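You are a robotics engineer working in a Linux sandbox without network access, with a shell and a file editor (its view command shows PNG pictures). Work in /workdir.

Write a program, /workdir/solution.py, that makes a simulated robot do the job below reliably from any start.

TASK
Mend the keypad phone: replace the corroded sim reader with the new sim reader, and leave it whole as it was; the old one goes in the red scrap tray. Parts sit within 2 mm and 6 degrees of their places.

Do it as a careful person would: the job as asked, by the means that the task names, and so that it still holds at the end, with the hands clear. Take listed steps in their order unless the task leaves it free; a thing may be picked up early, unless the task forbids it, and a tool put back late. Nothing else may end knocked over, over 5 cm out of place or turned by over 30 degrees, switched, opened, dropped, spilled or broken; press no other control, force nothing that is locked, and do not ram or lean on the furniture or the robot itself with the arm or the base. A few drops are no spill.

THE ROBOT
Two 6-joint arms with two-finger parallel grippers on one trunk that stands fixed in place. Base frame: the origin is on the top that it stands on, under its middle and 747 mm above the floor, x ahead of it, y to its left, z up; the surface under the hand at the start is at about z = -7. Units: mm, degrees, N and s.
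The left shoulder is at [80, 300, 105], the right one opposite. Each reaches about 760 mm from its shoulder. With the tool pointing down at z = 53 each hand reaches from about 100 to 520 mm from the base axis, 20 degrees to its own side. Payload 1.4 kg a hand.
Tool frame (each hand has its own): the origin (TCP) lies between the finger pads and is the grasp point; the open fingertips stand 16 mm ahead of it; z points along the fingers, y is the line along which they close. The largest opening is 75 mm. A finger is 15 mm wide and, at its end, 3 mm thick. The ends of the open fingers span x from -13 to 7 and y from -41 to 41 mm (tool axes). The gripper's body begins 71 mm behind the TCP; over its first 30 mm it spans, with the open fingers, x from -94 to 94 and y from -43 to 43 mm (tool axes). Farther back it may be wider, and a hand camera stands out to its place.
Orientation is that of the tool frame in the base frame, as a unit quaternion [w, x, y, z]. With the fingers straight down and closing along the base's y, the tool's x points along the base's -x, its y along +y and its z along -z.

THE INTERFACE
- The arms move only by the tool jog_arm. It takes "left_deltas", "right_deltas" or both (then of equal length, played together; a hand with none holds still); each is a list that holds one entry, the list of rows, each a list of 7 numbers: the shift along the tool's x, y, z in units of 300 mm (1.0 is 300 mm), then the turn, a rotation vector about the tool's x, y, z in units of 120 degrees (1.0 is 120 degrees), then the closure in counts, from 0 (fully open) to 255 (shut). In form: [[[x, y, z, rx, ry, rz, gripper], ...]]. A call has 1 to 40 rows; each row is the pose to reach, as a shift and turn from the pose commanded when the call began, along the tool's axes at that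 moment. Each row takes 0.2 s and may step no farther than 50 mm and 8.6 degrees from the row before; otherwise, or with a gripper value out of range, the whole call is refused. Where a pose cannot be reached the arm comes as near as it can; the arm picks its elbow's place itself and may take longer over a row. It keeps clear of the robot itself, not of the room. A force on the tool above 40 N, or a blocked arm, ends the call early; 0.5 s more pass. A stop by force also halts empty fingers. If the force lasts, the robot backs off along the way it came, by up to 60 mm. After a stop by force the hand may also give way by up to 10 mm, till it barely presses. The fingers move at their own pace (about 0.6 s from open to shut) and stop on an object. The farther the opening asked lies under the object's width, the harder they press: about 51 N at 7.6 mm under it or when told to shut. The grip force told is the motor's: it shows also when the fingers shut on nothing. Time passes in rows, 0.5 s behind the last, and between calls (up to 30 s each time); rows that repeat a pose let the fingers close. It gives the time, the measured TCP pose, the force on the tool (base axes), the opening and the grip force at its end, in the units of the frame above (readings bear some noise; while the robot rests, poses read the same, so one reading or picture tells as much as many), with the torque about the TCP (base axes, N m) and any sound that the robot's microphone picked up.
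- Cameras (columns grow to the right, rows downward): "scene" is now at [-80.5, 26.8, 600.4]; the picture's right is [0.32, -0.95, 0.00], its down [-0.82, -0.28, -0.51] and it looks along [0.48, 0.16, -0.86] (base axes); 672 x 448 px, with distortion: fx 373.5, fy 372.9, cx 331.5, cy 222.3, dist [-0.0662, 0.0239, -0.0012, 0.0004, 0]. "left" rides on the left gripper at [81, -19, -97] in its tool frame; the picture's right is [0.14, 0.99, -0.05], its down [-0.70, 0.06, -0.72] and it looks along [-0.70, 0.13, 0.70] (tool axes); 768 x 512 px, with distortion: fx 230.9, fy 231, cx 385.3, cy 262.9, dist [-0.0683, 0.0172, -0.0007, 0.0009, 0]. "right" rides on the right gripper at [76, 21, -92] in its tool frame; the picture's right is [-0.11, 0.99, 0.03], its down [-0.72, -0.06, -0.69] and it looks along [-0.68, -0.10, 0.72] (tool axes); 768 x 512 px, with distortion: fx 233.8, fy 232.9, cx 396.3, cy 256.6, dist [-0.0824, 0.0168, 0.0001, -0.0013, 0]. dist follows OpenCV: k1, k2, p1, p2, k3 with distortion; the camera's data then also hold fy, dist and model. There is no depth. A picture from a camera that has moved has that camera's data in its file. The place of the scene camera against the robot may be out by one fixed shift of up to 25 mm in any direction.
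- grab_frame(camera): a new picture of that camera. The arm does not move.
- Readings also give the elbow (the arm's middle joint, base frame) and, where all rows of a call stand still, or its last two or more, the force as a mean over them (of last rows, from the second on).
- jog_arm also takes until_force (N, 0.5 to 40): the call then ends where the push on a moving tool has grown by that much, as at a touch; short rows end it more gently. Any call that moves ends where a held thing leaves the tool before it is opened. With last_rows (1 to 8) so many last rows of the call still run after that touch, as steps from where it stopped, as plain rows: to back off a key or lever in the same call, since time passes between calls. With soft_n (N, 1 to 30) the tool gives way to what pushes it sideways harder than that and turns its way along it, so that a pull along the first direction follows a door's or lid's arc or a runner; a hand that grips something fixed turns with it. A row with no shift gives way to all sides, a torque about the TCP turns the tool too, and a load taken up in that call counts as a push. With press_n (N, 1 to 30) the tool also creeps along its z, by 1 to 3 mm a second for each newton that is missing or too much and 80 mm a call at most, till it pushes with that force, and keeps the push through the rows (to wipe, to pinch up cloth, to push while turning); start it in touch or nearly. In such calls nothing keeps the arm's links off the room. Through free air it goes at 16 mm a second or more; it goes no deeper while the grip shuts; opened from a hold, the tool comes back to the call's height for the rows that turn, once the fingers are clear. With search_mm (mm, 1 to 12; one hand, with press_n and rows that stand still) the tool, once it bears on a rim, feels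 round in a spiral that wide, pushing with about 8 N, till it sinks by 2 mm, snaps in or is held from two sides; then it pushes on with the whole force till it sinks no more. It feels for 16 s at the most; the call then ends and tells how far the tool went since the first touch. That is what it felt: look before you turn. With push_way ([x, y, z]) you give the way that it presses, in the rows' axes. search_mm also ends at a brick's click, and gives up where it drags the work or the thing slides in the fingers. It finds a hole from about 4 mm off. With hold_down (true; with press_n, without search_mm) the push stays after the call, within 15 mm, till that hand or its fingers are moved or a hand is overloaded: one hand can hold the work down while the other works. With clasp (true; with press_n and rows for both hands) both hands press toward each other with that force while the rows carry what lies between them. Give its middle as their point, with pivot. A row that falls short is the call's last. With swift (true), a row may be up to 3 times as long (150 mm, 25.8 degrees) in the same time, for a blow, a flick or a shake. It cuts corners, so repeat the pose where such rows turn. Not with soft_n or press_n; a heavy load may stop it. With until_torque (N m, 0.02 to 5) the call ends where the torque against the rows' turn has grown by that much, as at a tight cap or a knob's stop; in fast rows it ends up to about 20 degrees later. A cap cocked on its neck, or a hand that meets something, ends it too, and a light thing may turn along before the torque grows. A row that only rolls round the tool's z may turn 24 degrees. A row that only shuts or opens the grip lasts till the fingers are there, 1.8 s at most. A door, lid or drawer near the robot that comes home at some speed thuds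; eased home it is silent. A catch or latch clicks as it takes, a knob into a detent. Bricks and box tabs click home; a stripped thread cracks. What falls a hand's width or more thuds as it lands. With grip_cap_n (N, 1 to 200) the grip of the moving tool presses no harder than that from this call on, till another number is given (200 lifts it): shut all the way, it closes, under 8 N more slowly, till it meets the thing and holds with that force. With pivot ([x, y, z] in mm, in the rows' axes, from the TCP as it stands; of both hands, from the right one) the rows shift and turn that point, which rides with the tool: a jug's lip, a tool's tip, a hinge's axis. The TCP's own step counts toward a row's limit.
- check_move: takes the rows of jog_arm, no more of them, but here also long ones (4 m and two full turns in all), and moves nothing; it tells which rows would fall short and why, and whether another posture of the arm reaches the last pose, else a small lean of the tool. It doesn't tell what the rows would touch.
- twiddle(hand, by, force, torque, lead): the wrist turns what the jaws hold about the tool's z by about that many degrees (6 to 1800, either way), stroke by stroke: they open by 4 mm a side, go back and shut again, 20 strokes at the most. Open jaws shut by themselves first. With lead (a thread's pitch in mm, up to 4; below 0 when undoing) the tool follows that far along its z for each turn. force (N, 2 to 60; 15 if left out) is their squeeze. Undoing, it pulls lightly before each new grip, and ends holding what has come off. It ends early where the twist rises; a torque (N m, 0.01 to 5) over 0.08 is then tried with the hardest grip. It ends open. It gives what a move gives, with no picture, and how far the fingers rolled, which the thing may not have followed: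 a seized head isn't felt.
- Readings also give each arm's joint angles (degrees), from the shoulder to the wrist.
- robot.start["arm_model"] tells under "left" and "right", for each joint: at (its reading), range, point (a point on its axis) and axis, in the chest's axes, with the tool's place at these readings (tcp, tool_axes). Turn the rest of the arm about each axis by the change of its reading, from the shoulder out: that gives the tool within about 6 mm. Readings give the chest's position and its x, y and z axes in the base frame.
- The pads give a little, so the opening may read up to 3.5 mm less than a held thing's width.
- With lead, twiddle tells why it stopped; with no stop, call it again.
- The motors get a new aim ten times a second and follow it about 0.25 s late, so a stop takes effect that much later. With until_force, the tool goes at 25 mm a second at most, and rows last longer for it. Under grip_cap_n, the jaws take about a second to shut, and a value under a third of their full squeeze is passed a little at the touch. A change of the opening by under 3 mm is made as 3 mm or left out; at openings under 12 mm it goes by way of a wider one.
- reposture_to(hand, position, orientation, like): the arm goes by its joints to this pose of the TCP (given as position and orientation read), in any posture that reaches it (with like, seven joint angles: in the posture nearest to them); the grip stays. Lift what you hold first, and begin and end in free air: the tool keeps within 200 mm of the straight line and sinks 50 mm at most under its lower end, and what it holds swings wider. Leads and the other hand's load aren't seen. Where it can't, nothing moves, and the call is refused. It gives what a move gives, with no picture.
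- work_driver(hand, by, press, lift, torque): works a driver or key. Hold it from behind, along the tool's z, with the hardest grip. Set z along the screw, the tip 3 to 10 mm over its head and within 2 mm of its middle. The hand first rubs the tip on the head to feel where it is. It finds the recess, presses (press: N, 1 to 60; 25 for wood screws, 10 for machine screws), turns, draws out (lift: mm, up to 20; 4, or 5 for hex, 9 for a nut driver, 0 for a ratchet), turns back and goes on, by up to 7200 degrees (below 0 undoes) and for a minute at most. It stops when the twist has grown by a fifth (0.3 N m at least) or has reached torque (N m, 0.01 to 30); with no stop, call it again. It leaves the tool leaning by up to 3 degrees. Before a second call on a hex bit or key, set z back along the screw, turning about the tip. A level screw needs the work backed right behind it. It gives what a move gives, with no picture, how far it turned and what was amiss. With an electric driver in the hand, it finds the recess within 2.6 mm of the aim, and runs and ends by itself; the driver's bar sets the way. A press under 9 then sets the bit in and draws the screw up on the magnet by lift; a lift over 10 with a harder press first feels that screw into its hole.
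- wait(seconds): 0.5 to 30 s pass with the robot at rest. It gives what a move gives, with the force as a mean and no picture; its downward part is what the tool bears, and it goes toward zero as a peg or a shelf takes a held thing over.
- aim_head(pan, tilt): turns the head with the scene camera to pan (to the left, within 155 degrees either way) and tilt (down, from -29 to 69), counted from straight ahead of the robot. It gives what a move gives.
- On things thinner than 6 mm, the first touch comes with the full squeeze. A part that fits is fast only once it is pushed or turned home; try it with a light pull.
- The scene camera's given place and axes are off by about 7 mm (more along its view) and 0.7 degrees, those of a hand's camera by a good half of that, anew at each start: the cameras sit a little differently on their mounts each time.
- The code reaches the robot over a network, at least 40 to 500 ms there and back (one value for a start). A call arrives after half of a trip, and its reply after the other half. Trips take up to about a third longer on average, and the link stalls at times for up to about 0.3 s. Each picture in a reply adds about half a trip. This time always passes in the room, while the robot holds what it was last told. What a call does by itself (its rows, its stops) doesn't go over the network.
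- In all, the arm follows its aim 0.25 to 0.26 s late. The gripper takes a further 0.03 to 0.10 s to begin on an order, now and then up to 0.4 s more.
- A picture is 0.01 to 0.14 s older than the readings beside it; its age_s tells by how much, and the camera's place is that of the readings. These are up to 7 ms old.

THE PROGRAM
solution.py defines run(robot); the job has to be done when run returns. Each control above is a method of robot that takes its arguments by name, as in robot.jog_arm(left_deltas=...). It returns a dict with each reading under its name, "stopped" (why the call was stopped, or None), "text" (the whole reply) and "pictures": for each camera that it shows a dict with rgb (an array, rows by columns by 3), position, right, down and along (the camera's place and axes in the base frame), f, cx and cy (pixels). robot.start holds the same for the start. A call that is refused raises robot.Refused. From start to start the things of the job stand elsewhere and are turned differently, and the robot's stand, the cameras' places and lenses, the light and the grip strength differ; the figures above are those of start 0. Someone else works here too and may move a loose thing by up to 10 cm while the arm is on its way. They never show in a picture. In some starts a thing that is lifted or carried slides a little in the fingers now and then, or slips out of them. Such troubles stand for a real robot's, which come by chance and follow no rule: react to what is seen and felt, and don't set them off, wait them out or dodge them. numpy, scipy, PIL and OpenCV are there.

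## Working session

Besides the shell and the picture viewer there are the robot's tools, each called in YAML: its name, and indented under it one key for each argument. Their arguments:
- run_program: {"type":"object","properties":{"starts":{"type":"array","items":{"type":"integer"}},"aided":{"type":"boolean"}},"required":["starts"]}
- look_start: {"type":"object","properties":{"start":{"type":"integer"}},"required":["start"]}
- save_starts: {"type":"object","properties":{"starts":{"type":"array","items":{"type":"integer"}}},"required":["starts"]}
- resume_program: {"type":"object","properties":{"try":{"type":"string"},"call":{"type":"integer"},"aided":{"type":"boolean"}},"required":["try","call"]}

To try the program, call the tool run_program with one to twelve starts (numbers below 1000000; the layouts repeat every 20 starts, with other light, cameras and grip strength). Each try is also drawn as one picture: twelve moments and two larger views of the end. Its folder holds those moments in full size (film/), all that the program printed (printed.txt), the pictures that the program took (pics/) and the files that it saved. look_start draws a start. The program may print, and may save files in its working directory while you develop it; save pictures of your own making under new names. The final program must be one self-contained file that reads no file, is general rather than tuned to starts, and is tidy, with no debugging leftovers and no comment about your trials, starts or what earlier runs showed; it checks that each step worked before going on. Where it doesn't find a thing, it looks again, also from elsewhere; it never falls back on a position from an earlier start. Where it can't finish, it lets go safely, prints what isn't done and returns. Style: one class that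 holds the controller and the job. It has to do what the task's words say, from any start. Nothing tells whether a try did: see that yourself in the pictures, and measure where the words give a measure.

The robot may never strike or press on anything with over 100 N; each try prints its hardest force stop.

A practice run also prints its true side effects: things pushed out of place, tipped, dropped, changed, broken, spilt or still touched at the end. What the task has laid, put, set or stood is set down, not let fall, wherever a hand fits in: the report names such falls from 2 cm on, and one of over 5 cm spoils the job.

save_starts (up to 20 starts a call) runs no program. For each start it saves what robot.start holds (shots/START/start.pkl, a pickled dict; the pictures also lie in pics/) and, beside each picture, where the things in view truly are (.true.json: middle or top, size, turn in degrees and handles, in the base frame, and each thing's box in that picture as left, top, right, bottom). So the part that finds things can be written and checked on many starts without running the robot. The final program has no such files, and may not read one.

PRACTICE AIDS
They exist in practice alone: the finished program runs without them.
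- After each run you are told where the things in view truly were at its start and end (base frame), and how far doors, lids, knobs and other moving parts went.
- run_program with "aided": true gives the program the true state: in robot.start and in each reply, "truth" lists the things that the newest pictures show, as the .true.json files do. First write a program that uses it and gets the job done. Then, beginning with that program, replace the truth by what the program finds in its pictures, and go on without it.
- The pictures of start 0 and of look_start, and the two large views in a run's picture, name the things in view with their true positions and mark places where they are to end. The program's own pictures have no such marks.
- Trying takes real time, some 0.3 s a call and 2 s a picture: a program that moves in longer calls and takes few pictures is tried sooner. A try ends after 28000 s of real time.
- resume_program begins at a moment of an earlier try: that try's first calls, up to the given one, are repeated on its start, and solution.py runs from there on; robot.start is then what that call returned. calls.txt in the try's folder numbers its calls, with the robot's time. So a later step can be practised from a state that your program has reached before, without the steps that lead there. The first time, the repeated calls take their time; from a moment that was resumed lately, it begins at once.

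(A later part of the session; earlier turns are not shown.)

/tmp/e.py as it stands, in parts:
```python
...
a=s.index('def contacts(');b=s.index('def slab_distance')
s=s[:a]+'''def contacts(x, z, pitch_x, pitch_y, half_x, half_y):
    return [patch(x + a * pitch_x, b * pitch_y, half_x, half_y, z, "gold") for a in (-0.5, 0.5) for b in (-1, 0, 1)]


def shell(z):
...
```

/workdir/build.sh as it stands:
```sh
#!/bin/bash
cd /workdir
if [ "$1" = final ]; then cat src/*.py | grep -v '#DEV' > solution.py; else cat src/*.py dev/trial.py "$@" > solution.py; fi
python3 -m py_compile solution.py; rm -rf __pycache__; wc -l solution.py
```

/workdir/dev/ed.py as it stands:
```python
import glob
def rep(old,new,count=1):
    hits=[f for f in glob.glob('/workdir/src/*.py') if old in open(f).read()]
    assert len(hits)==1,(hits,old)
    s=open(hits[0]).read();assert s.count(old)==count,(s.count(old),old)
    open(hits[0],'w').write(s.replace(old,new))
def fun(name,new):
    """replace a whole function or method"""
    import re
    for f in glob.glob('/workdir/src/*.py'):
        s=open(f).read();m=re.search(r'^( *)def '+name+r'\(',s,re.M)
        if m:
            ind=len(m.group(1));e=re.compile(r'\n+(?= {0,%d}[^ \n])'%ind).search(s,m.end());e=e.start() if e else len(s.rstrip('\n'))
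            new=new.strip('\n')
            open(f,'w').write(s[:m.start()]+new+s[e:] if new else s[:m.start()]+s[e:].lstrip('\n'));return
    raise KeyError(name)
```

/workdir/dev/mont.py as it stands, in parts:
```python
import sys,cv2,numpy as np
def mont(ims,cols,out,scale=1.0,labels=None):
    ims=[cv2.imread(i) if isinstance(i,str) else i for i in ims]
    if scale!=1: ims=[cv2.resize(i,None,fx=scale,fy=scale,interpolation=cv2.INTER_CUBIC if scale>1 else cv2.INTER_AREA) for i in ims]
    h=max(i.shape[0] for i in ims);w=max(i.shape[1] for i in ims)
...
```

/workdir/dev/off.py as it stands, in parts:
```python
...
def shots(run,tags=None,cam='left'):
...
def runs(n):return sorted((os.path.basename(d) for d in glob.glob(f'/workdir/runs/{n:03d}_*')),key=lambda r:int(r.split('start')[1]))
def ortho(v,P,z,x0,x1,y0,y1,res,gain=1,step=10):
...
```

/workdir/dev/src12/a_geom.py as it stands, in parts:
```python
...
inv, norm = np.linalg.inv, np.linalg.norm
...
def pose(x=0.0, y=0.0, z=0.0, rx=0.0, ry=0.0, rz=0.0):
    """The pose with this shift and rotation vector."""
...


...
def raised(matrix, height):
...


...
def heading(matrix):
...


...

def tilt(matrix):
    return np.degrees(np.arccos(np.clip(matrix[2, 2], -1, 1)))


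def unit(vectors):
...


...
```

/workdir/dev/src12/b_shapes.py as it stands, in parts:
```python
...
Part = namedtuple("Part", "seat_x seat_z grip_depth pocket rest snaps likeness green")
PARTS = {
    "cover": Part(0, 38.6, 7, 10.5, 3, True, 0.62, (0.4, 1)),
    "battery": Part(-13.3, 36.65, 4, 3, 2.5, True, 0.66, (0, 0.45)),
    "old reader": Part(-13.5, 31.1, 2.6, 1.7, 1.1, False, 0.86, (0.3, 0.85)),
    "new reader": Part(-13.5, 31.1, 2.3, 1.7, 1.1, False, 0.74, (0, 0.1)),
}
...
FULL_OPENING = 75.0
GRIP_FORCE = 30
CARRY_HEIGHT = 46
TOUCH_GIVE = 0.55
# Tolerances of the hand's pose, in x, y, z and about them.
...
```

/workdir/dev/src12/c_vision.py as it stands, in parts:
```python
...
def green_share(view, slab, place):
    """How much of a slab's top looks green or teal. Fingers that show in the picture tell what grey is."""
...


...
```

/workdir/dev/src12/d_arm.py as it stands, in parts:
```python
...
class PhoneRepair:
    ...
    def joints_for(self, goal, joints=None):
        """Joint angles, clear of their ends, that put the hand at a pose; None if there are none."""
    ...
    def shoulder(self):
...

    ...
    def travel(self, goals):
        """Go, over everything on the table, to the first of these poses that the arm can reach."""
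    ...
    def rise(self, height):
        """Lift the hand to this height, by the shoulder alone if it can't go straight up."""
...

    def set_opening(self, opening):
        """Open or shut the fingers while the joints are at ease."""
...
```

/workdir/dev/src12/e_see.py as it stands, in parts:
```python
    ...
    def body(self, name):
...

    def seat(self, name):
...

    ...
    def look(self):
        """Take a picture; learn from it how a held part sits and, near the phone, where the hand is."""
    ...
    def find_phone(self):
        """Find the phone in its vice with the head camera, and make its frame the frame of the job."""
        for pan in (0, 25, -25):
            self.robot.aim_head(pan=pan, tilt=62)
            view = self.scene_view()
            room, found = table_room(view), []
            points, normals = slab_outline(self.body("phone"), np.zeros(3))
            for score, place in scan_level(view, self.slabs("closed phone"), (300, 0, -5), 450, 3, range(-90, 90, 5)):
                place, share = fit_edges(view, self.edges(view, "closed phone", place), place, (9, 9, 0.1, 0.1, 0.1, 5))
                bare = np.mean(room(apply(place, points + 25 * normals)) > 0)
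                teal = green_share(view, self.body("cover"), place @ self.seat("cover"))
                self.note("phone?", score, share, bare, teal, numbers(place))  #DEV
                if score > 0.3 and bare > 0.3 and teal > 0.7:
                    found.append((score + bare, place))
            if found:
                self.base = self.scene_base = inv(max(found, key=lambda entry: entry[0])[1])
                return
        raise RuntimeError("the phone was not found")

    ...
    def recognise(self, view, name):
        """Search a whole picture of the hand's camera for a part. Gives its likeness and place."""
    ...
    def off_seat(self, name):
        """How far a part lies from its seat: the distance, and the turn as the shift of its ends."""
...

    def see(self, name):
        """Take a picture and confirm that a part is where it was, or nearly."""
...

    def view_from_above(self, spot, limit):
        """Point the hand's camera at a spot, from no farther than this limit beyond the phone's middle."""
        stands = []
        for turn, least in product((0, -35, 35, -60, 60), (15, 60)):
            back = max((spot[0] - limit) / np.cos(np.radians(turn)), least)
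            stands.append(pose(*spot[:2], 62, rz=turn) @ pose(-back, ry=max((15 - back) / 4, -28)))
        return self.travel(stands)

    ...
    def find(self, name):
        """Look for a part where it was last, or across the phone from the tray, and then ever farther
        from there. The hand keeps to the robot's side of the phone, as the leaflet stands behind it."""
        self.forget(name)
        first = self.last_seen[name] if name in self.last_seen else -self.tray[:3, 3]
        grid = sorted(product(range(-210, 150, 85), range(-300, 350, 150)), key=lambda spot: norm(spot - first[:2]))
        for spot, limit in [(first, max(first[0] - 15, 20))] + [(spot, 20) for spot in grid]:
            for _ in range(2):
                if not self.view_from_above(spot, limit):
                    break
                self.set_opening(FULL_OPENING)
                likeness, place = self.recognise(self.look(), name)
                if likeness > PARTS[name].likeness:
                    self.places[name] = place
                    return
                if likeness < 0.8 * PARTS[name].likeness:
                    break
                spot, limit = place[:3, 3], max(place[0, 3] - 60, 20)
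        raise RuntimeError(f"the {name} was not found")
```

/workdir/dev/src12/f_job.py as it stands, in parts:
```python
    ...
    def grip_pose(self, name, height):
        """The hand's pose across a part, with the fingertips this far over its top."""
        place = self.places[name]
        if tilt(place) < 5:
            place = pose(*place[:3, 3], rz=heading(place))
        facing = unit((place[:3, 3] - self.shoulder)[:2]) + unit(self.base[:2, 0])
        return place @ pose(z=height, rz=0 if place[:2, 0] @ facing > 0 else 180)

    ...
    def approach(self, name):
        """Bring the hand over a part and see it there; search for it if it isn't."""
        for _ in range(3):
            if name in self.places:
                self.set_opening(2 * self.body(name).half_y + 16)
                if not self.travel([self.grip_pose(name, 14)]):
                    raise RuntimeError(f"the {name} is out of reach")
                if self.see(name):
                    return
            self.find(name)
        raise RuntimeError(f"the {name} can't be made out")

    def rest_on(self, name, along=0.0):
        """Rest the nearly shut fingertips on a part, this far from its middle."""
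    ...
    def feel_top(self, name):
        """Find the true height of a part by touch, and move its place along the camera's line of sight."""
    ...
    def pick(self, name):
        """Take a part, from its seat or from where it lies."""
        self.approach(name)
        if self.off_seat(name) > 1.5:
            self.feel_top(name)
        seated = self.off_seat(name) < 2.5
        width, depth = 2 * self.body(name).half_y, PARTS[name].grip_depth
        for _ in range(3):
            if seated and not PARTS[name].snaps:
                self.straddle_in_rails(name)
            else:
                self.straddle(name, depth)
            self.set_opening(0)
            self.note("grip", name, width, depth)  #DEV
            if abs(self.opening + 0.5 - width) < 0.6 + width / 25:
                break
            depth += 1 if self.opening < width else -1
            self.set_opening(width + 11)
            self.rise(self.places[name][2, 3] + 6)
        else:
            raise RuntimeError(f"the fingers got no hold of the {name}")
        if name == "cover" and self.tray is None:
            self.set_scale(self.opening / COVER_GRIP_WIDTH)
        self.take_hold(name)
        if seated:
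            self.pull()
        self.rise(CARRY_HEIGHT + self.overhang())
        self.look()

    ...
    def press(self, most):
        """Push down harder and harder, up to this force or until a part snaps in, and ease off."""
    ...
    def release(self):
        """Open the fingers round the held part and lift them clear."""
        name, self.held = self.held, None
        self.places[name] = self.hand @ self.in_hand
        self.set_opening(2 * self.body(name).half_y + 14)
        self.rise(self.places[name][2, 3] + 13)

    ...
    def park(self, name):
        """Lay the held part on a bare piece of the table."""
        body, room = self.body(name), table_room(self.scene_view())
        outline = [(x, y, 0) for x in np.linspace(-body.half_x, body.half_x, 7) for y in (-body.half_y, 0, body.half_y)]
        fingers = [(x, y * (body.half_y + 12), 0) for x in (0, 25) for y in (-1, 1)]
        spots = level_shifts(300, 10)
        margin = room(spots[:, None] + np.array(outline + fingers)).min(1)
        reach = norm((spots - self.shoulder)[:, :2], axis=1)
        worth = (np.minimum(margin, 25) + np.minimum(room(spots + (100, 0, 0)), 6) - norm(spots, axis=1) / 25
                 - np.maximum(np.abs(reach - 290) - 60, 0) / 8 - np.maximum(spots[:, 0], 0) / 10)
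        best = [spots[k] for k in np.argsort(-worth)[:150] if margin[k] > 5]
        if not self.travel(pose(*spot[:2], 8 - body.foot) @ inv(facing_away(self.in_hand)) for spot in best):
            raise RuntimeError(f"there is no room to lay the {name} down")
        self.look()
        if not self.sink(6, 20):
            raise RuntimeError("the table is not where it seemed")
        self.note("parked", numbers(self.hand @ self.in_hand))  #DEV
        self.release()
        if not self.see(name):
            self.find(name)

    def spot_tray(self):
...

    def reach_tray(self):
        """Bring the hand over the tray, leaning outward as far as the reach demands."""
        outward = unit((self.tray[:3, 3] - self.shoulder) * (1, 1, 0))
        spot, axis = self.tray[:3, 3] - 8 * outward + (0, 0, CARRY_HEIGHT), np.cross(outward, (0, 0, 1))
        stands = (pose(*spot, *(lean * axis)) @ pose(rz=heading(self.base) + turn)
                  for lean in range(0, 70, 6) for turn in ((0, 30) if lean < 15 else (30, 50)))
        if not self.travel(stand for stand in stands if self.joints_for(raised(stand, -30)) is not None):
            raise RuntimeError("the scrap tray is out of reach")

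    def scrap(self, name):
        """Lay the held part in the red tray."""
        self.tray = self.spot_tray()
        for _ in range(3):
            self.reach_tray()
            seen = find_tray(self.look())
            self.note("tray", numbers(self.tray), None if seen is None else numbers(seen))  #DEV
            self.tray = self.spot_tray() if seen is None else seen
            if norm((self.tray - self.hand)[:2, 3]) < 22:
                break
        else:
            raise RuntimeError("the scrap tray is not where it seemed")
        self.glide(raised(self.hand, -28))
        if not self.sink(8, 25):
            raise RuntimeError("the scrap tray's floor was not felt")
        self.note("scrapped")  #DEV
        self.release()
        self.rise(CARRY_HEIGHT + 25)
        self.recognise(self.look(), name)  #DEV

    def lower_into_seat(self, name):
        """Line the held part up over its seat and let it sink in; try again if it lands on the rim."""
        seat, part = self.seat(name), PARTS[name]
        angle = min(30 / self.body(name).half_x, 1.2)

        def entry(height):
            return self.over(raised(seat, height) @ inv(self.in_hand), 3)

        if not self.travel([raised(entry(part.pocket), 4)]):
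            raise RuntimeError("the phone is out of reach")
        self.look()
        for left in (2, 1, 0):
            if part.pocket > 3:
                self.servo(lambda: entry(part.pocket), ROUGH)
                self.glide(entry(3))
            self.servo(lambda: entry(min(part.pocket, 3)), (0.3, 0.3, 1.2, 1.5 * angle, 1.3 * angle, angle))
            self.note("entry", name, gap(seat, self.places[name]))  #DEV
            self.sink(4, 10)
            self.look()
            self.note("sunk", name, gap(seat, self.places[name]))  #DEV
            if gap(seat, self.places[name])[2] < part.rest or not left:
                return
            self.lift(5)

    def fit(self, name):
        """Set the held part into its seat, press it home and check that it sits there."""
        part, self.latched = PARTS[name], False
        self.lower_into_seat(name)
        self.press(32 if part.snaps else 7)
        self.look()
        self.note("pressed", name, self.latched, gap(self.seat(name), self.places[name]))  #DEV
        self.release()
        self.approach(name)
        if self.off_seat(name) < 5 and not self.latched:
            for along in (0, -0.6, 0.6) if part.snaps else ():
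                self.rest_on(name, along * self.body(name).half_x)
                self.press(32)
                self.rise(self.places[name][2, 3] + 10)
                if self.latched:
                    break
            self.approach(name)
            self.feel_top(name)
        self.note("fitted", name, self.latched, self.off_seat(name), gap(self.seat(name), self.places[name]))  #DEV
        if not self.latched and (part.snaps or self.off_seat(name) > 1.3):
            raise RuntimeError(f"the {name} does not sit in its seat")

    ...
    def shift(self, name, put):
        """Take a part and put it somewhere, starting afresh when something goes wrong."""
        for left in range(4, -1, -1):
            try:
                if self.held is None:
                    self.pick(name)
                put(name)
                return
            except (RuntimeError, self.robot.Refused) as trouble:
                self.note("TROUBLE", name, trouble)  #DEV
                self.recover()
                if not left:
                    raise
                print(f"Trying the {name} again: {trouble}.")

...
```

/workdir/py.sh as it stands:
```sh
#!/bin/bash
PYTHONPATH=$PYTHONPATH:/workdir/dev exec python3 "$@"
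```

View /workdir/runs/012_start7/film.png

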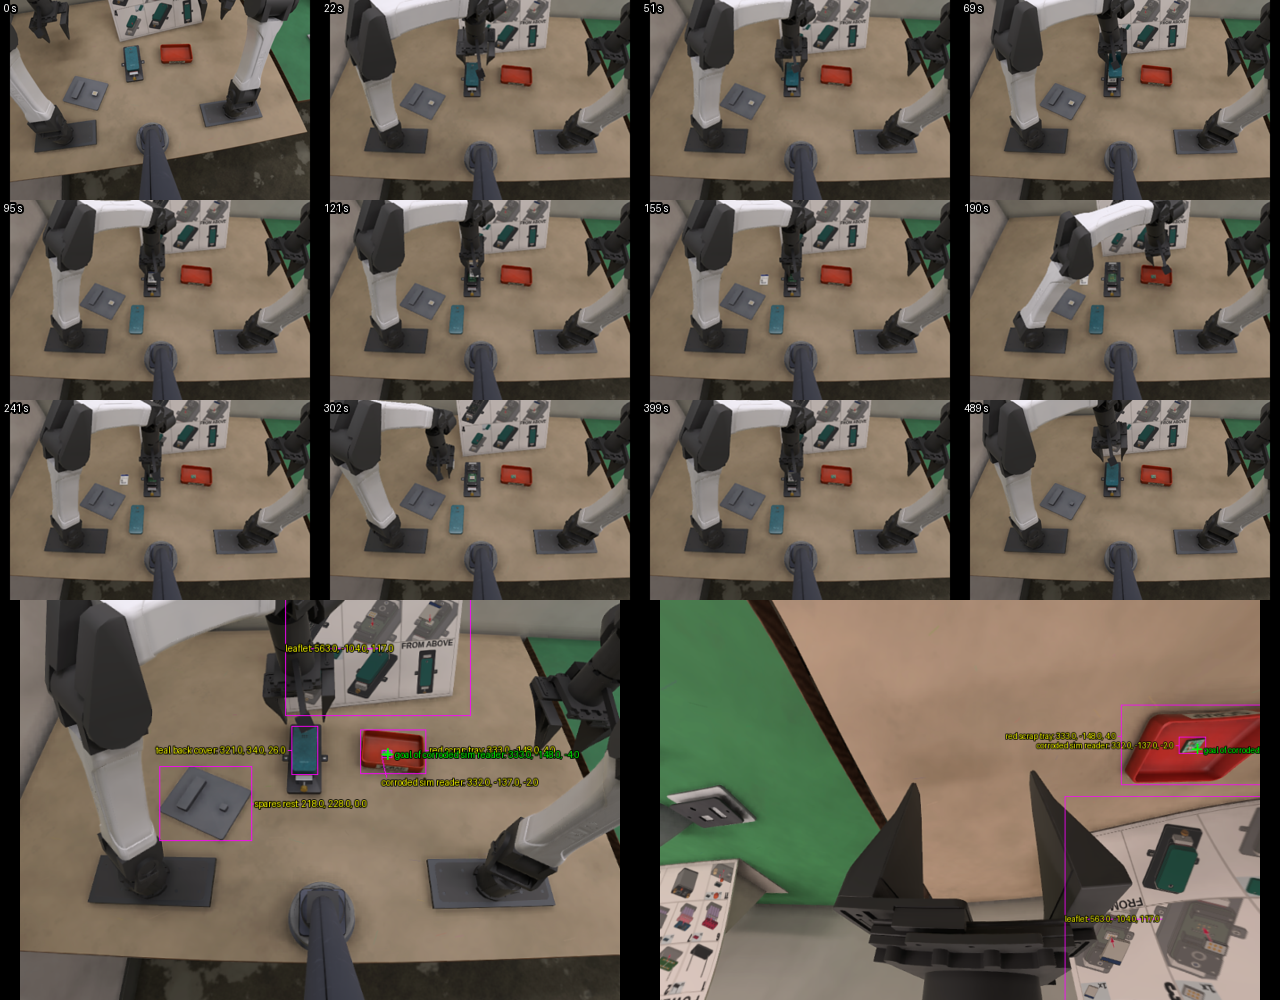

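```bash
cd /workdir && cat > dev/t14.py <<'E'
from off import *
ims=[]
for r in ['012_start4','012_start10','012_start15','012_start8']:
    js=shots(r,'approach/see','left');row=[]
    o=[j for j in js if 'new reader' not in j.places and j.off_seat('battery')>5][0]
    n=[j for j in js if 'new reader' in j.places]
    for j,name in ((o,'old reader'),(n[0],'new reader'),([j for j in n if j.off_seat('new reader')<3][0],'new reader')):
        v=j.look();j.see(name)
        row.append(ortho(v,j.places[name],0,-17,17,-17,17,11,step=0))
    ims.append(np.vstack(row))
cv2.imwrite('v/a.png',np.hstack(ims))
E
./py.sh dev/t14.py
```

```text
(no output)
```

View /workdir/v/a.png

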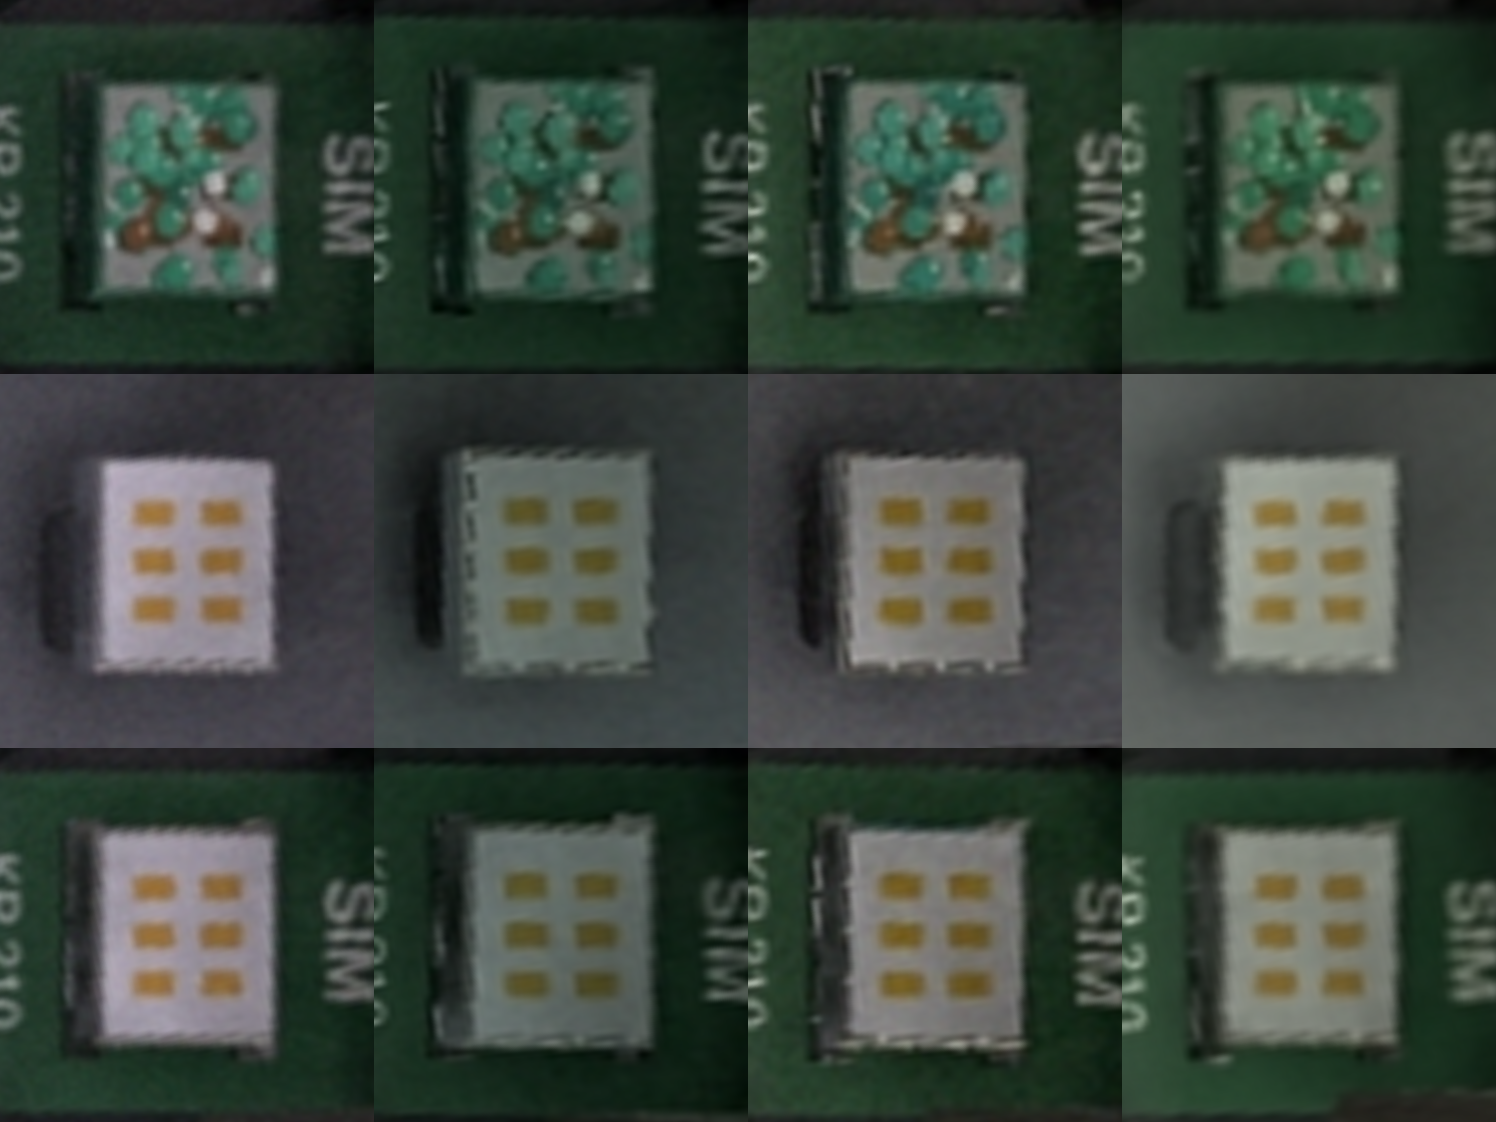

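```bash
cd /workdir && diff -r src dev/src12 && echo same; for r in runs/011_* runs/012_*; do echo "== $(basename $r)"; grep -hE " (tray|scrapped|recognise old)" $r/notes.txt | sed -E 's/ F \[.*//' | cut -c1-220; done
```

```text
same
== 011_start0
115 tray [9.00 -187.00 0.00 0.00 0.00 0.00] [16.00 -182.00 0.00 0.00 0.00 0.00] | hand [7.31 -178.46 47.94 -0.11 -0.03 23.49]
120 scrapped | hand [4.26 -174.69 2.82 2.35 1.11 23.47]
124 recognise old reader [1.00 1.00 0.66 0.00 0.00 0.00] [5.18 -175.09 6.32 -0.36 -0.76 22.92] | hand [5.37 -176.85 46.22 -0.43 -0.06 23.35]
== 011_start1
120 tray [12.00 -201.00 0.00 0.00 0.00 0.00] [17.35 -199.99 0.00 0.00 0.00 0.00] | hand [7.83 -192.31 45.84 -0.06 -0.06 11.36]
124 scrapped | hand [3.96 -190.52 2.70 1.72 1.30 11.14]
128 recognise old reader [0.00 0.00 0.00 0.00 0.00 0.00] [3.21 -191.35 5.08 -1.99 -2.00 10.91] | hand [7.22 -194.48 47.09 -1.26 -0.97 11.11]
== 011_start13
115 tray [4.00 -191.00 0.00 0.00 0.00 0.00] [11.00 -191.00 0.00 0.00 0.00 0.00] | hand [3.46 -182.15 46.47 -0.14 -0.39 -13.63]
121 scrapped | hand [0.56 -177.38 4.70 2.17 0.72 -13.78]
125 recognise old reader [0.97 0.97 0.68 0.00 0.00 0.00] [0.88 -177.52 7.28 -1.15 -0.38 -14.20] | hand [-1.28 -172.22 43.35 3.09 1.08 -13.95]
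== 011_start3
116 tray [11.36 -184.82 0.00 0.00 0.00 0.00] [16.00 -184.00 0.00 0.00 0.00 0.00] | hand [10.73 -177.92 46.11 -5.93 -2.77 6.79]
119 scrapped | hand [9.22 -175.03 5.19 -4.70 -2.09 6.78]
123 recognise old reader [1.00 0.99 0.99 0.67 0.63 0.00] [-3.23 -178.63 32.05 -17.55 17.06 -81.01] | hand [8.82 -176.79 49.41 -5.61 -2.36 6.85]
== 011_start6
115 tray [11.78 -189.92 0.00 0.00 0.00 0.00] [17.88 -194.02 0.00 0.00 0.00 0.00] | hand [8.38 -181.83 46.42 -0.09 -0.08 -2.08]
122 scrapped | hand [4.24 -176.95 3.46 2.23 1.78 -2.10]
126 recognise old reader [0.97 0.97 0.66 0.00 0.00 0.00] [5.37 -177.34 5.32 -0.59 -0.40 -1.88] | hand [2.39 -173.18 43.54 3.43 2.44 -2.19]
== 011_start9
136 tray [11.47 -195.63 0.00 0.00 0.00 0.00] [11.48 -192.23 0.00 0.00 0.00 0.00] | hand [13.06 -185.43 48.34 -23.46 -3.98 15.58]
139 scrapped | hand [13.03 -184.74 7.27 -22.17 -3.64 15.63]
143 recognise old reader [1.00 1.00 0.81 0.00 0.00 0.00] [13.49 -186.73 7.45 -0.39 -0.78 15.40] | hand [15.58 -194.24 41.62 -25.30 -4.07 15.63]
== 012_start10
113 tray [3.00 -181.00 0.00 0.00 0.00 0.00] [9.24 -180.74 0.00 0.00 0.00 0.00] | hand [5.41 -173.64 48.70 -18.40 -3.49 17.10]
117 scrapped | hand [4.65 -172.92 5.89 -17.01 -3.11 17.10]
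121 recognise old reader [0.99 0.99 0.67 0.00 0.00 0.00 0.00 0.00 0.00] [5.87 -175.44 6.79 -0.47 -1.41 17.27] | hand [9.15 -186.15 73.14 -23.42 -4.49 16.94]
== 012_start12
140 tray [14.10 -186.44 0.00 0.00 0.00 0.00] [19.61 -188.76 0.00 0.00 0.00 0.00] | hand [15.12 -176.07 46.31 -17.59 -3.48 15.28]
143 scrapped | hand [13.23 -173.34 6.77 -16.19 -3.11 15.24]
147 recognise old reader [1.00 1.00 1.00 0.00 0.00 0.00 0.00 0.00 0.00] [13.98 -176.65 7.98 0.12 -1.23 15.18] | hand [13.79 -178.21 69.95 -17.20 -3.22 15.20]
== 012_start14
121 tray [6.81 -177.80 0.00 0.00 0.00 0.00] [11.50 -179.77 0.00 0.00 0.00 0.00] | hand [2.91 -169.45 46.86 -17.39 -6.01 37.63]
125 scrapped | hand [-0.46 -166.91 6.61 -15.87 -5.34 37.58]
129 recognise old reader [0.97 0.97 0.97 0.00 0.00 0.00 0.00 0.00 0.00] [-1.10 -169.93 7.08 1.34 -0.79 38.06] | hand [1.27 -171.34 70.96 -16.96 -5.64 37.58]
== 012_start15
102 tray [-3.18 -218.99 0.00 0.00 0.00 0.00] [2.46 -221.69 0.00 0.00 0.00 0.00] | hand [0.83 -212.44 52.52 -25.02 -3.11 15.10]
106 scrapped | hand [-0.60 -208.49 6.72 -23.18 -2.67 15.16]
110 recognise old reader [1.00 1.00 0.66 0.00 0.00 0.00 0.00 0.00 0.00] [1.49 -211.78 7.80 -0.30 -1.68 15.45] | hand [2.44 -219.37 79.81 -30.38 -3.92 14.91]
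== 012_start16
124 tray [13.02 -193.60 0.00 0.00 0.00 0.00] [19.70 -196.67 0.00 0.00 0.00 0.00] | hand [9.17 -185.76 46.81 -0.46 -0.39 -0.16]
129 scrapped | hand [4.80 -182.40 5.45 1.24 1.13 -0.24]
133 recognise old reader [0.96 0.96 0.66 0.00 0.00 0.00 0.00 0.00 0.00] [5.42 -183.16 6.53 -1.29 0.26 -0.69] | hand [4.60 -182.63 71.88 0.82 0.73 -0.32]
== 012_start17
109 tray [16.51 -181.75 0.00 0.00 0.00 0.00] [21.62 -180.64 0.00 0.00 0.00 0.00] | hand [15.30 -172.64 46.11 -0.06 -0.29 7.02]
114 scrapped | hand [13.74 -170.38 4.67 2.01 0.84 6.94]
118 recognise old reader [1.00 1.00 1.00 0.00 0.00 0.00 0.00 0.00 0.00] [14.54 -169.53 5.85 0.19 -2.00 6.78] | hand [12.63 -169.63 66.92 3.37 1.70 6.90]
== 012_start18
113 tray [7.66 -181.83 0.00 0.00 0.00 0.00] [13.00 -178.00 0.00 0.00 0.00 0.00] | hand [6.06 -174.00 45.06 -0.17 -0.26 40.39]
117 scrapped | hand [4.05 -172.63 3.42 1.57 0.24 40.23]
121 recognise old reader [1.00 1.00 0.73 0.00 0.00 0.00 0.00 0.00 0.00] [5.07 -173.63 5.21 0.86 -2.14 39.93] | hand [6.26 -177.08 76.83 -4.86 -1.82 40.06]
== 012_start2
111 tray [13.97 -192.90 0.00 0.00 0.00 0.00] [19.11 -189.38 0.00 0.00 0.00 0.00] | hand [11.67 -186.30 57.88 -12.95 -4.13 29.79]
117 scrapped | hand [7.65 -184.24 6.46 -10.43 -3.10 29.72]
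121 recognise old reader [0.99 0.99 0.61 0.00 0.00 0.00 0.00 0.00 0.00] [8.03 -185.32 6.75 -1.18 -2.06 29.51] | hand [10.83 -191.04 74.39 -16.27 -5.04 29.46]
== 012_start4
118 tray [-2.00 -178.00 0.00 0.00 0.00 0.00] [3.00 -175.00 0.00 0.00 0.00 0.00] | hand [-5.06 -170.26 47.45 -0.29 -0.44 29.56]
123 scrapped | hand [-6.47 -169.60 4.44 1.11 0.58 29.45]
127 recognise old reader [1.00 1.00 0.71 0.00 0.00 0.00 0.00 0.00 0.00] [-6.32 -170.64 6.33 -0.24 -0.62 29.43] | hand [-2.57 -173.75 73.36 -4.24 -3.54 29.37]
== 012_start5
102 tray [6.86 -187.53 0.00 0.00 0.00 0.00] [12.52 -190.79 0.00 0.00 0.00 0.00] | hand [6.85 -180.52 49.53 -18.15 -3.78 17.84]
106 scrapped | hand [5.00 -178.69 6.86 -16.48 -2.99 17.83]
110 recognise old reader [0.99 0.99 0.66 0.00 0.00 0.00 0.00 0.00 0.00] [5.14 -178.82 7.82 -0.01 -1.17 18.42] | hand [8.12 -188.65 70.40 -22.26 -4.28 17.65]
== 012_start7
112 tray [12.54 -183.95 0.00 0.00 0.00 0.00] [14.62 -184.63 0.00 0.00 0.00 0.00] | hand [10.83 -175.17 48.32 -10.37 -6.80 -0.05]
116 scrapped | hand [8.84 -171.66 7.28 -9.09 -5.90 0.07]
120 recognise old reader [1.00 1.00 0.69 0.00 0.00 0.00 0.00 0.00 0.00] [8.97 -174.00 7.28 -0.66 -0.92 0.00] | hand [11.45 -181.02 77.30 -14.91 -9.31 -0.10]
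== 012_start8
112 tray [-38.79 -105.43 0.00 0.00 0.00 0.00] [-33.00 -101.03 0.00 0.00 0.00 0.00] | hand [-38.52 -96.71 47.00 -0.47 -0.09 20.56]
117 scrapped | hand [-40.87 -94.25 3.69 1.60 0.29 20.38]
121 recognise old reader [1.00 1.00 1.00 0.60 0.56 0.00 0.00 0.00 0.00] [-40.08 -97.19 6.63 -0.54 -1.91 20.37] | hand [-39.35 -98.93 72.93 -4.72 -1.10 20.32]
```

```bash
cd /workdir && cat > dev/t15.py <<'E'
from off import *
for r in runs(11)+runs(12):
    j=[j for j in shots(r,'scrap/look') if j.held is None][-1];j.loud=1
    print(r,end=' ');j.see('old reader')
E
./py.sh dev/t15.py | cut -c1-70; for r in runs/012_*; do grep -h "see old" $r/notes.txt | cut -c1-40; done
```

```text
011_start0 see old reader 1.0 1.0 0.62 [   5.28 -175.02    6.11    1.4
011_start1 see old reader 1.0 1.0 0.61 [   3.65 -191.1     4.02    0.1
011_start3 see old reader 0.99 0.99 0.61 [   9.7  -175.85    8.39   -2
011_start6 see old reader 0.97 0.97 0.61 [   5.22 -177.36    5.58    0
011_start9 see old reader 0.71 0.71 0.66 [  13.5  -186.75    7.49  -19
011_start13 see old reader 0.99 0.99 0.68 [   1.01 -177.52    7.08    
012_start2 see old reader 0.99 0.99 0.56 [   7.3  -185.67    8.3    -6
012_start4 see old reader 1.0 1.0 0.62 [  -6.44 -170.74    6.63    0.7
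012_start5 see old reader 0.96 0.96 0.67 [   4.69 -178.78    8.5   -13
012_start7 see old reader 1.0 1.0 0.67 [   8.19 -173.9     8.56   -5.5
012_start8 see old reader 1.0 1.0 0.64 [-40.09 -97.2    6.66   1.21  -
012_start10 see old reader 0.91 0.91 0.59 [   5.56 -175.38    7.3   -1
012_start12 see old reader 0.96 0.96 0.64 [  13.62 -176.6     8.56  -1
012_start14 see old reader 0.81 0.81 0.51 [  -1.16 -169.91    7.14  -1
012_start15 see old reader 0.89 0.89 0.67 [   0.6  -211.59    9.57  -2
012_start16 see old reader 0.97 0.97 0.61 [   5.31 -183.18    6.76    
012_start17 see old reader 1.0 1.0 0.58 [  14.51 -169.55    5.92    1.
012_start18 see old reader 1.0 1.0 0.61 [   4.92 -173.8     5.72    1.
84 see old reader 0.87 0.87 0.61 [-14.09
121 see old reader 1.00 1.00 0.64 [-13.8
99 see old reader 0.99 0.99 0.58 [-13.69
83 see old reader 0.94 0.94 0.65 [-13.98
89 see old reader 0.96 0.96 0.61 [-13.01
88 see old reader 0.94 0.94 0.64 [-13.18
93 see old reader 0.96 0.96 0.59 [-13.24
89 see old reader 1.00 1.00 0.57 [-13.63
90 see old reader 0.94 0.94 0.62 [-13.62
82 see old reader 0.93 0.93 0.69 [-12.84
92 see old reader 0.97 0.97 0.67 [-13.56
93 see old reader 0.99 0.99 0.63 [-13.60
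```

```bash
cd /workdir && cat > /tmp/e.py <<'E'
from ed import *
rep('''def tilt(matrix):''','''def levelled(matrix):
    return pose(*matrix[:3, 3], rz=heading(matrix))


def tilt(matrix):''')
rep('''        place = self.places[name]
        if tilt(place) < 5:
            place = pose(*place[:3, 3], rz=heading(place))
''','''        place = levelled(self.places[name]) if tilt(self.places[name]) < 5 else self.places[name]
''')
rep('''        self.places[name] = self.hand @ self.in_hand
        self.set_opening(2 * self.body(name).half_y + 14)''','''        self.places[name] = levelled(self.hand @ self.in_hand)
        self.set_opening(2 * self.body(name).half_y + 14)''')
rep('Part(-13.5, 31.1, 2.3, 1.7','Part(-13.5, 31.1, 2.45, 1.7')
rep('''GRIP_FORCE = 30
''','''GRIP_FORCE = 30
LEAST_GRIP_DEPTH = 1.8
''')
rep('''        for _ in range(3):
            if seated and not PARTS[name].snaps:''','''        for left in (2, 1, 0):
            if seated and not PARTS[name].snaps:''')
rep('''            if abs(self.opening + 0.5 - width) < 0.6 + width / 25:
                break
            depth += 1 if self.opening < width else -1
''','''            excess = self.opening + 0.5 - width
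            if abs(excess) > 0.6 + width / 25:
                depth -= np.sign(excess)
            elif not left or (inv(self.hand) @ self.places[name])[2, 3] > LEAST_GRIP_DEPTH:
                break
''')
fun('reach_tray','''
    def reach_tray(self):
        """Bring the hand over the near half of the tray, such that it can go down from there."""
        spot = self.tray[:2, 3] - 8 * unit(self.tray[:2, 3] - self.shoulder[:2])
        stands = self.leaning((*spot, CARRY_HEIGHT))
        if not self.travel(stand for stand in stands if self.joints_for(raised(stand, -30)) is not None):
            raise RuntimeError("the scrap tray is out of reach")

    def scrapped(self, name):
        """Whether this is the old reader and it was last seen in the tray."""
        return name == "old reader" and self.tray is not None and norm((self.places[name] - self.tray)[:2, 3]) < 48
''')
rep('''        self.recognise(self.look(), name)  #DEV
''','''        self.confirm(name)
        if not self.scrapped(name):
            raise RuntimeError(f"the {name} does not lie in the tray")
''')
rep('''        self.release()
        if not self.see(name):
            self.find(name)
''','''        self.release()
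        self.confirm(name)
''')
fun('view_from_above','''
    def leaning(self, point):
        """Poses of the hand at a point that lean outward more and more, and so reach ever farther."""
        axis = np.cross(unit((point - self.shoulder) * (1, 1, 0)), (0, 0, 1))
        return [pose(*point, *(lean * axis)) @ pose(rz=heading(self.base) + turn)
                for lean in range(0, 70, 6) for turn in ((0, 30) if lean < 15 else (30, 50))]

    def view_from_above(self, spot, limit):
        """Point the hand's camera at a spot, from no farther than this limit beyond the phone's middle."""
        stands = []
        for turn, least in product((0, -35, 35, -60, 60), (15, 60)):
            back = max((spot[0] - limit) / np.cos(np.radians(turn)), least)
            stands.append(pose(*spot[:2], 62, rz=turn) @ pose(-back, ry=max((15 - back) / 4, -28)))
        farther = self.leaning((min(spot[0] - 15, limit), spot[1], 70))
        return self.travel(stands + [stand for stand in farther if tilt(stand) < 35])
''')
rep('''        raise RuntimeError(f"the {name} was not found")
''','''        raise RuntimeError(f"the {name} was not found")

    def confirm(self, name):
        """See a part where it was let go of, or else search for it."""
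        if not self.see(name):
            self.find(name)
''')
rep('''        if self.off_seat(name) < 5 and not self.latched:
            for along in (0, -0.6, 0.6) if part.snaps else ():
                self.rest_on(name, along * self.body(name).half_x)
                self.press(32)
                self.rise(self.places[name][2, 3] + 10)
                if self.latched:
                    break
            self.approach(name)
            self.feel_top(name)
''','''        if self.off_seat(name) < 5:
            if part.snaps:
                self.press_home(name)
            else:
                self.feel_top(name)
''')
rep('''    def fit(self, name):''','''    def press_home(self, name):
        """Press on the middle of a part, and then near its ends, unless it has snapped in."""
        for along in (0, -0.6, 0.6):
            if not self.latched:
                self.rest_on(name, along * self.body(name).half_x)
                self.press(32)
                self.rise(self.places[name][2, 3] + 10)

    def fit(self, name):''')
rep('''                if self.held is None:
                    self.pick(name)
                put(name)
                return
''','''                if name not in self.places:
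                    self.find(name)
                    if self.scrapped(name):
                        return
                if self.held is None:
                    self.pick(name)
                put(name)
                return
''')
rep('''                teal = green_share(view, self.body("cover"), place @ self.seat("cover"))
''','''                teal = green_share(view, self.body("cover"), place @ self.seat("cover"))
''')
E
./py.sh /tmp/e.py && ./build.sh && ./py.sh dev/t15.py | head -3 | cut -c1-70 && rm -rf dev/src13 && cp -r src dev/src13
```

```text
1344 solution.py
011_start0 see old reader 1.0 1.0 0.62 [   5.28 -175.02    6.11    1.4
011_start1 see old reader 1.0 1.0 0.61 [   3.65 -191.1     4.02    0.1
011_start3 see old reader 0.99 0.99 0.61 [   9.7  -175.85    8.39   -2
```

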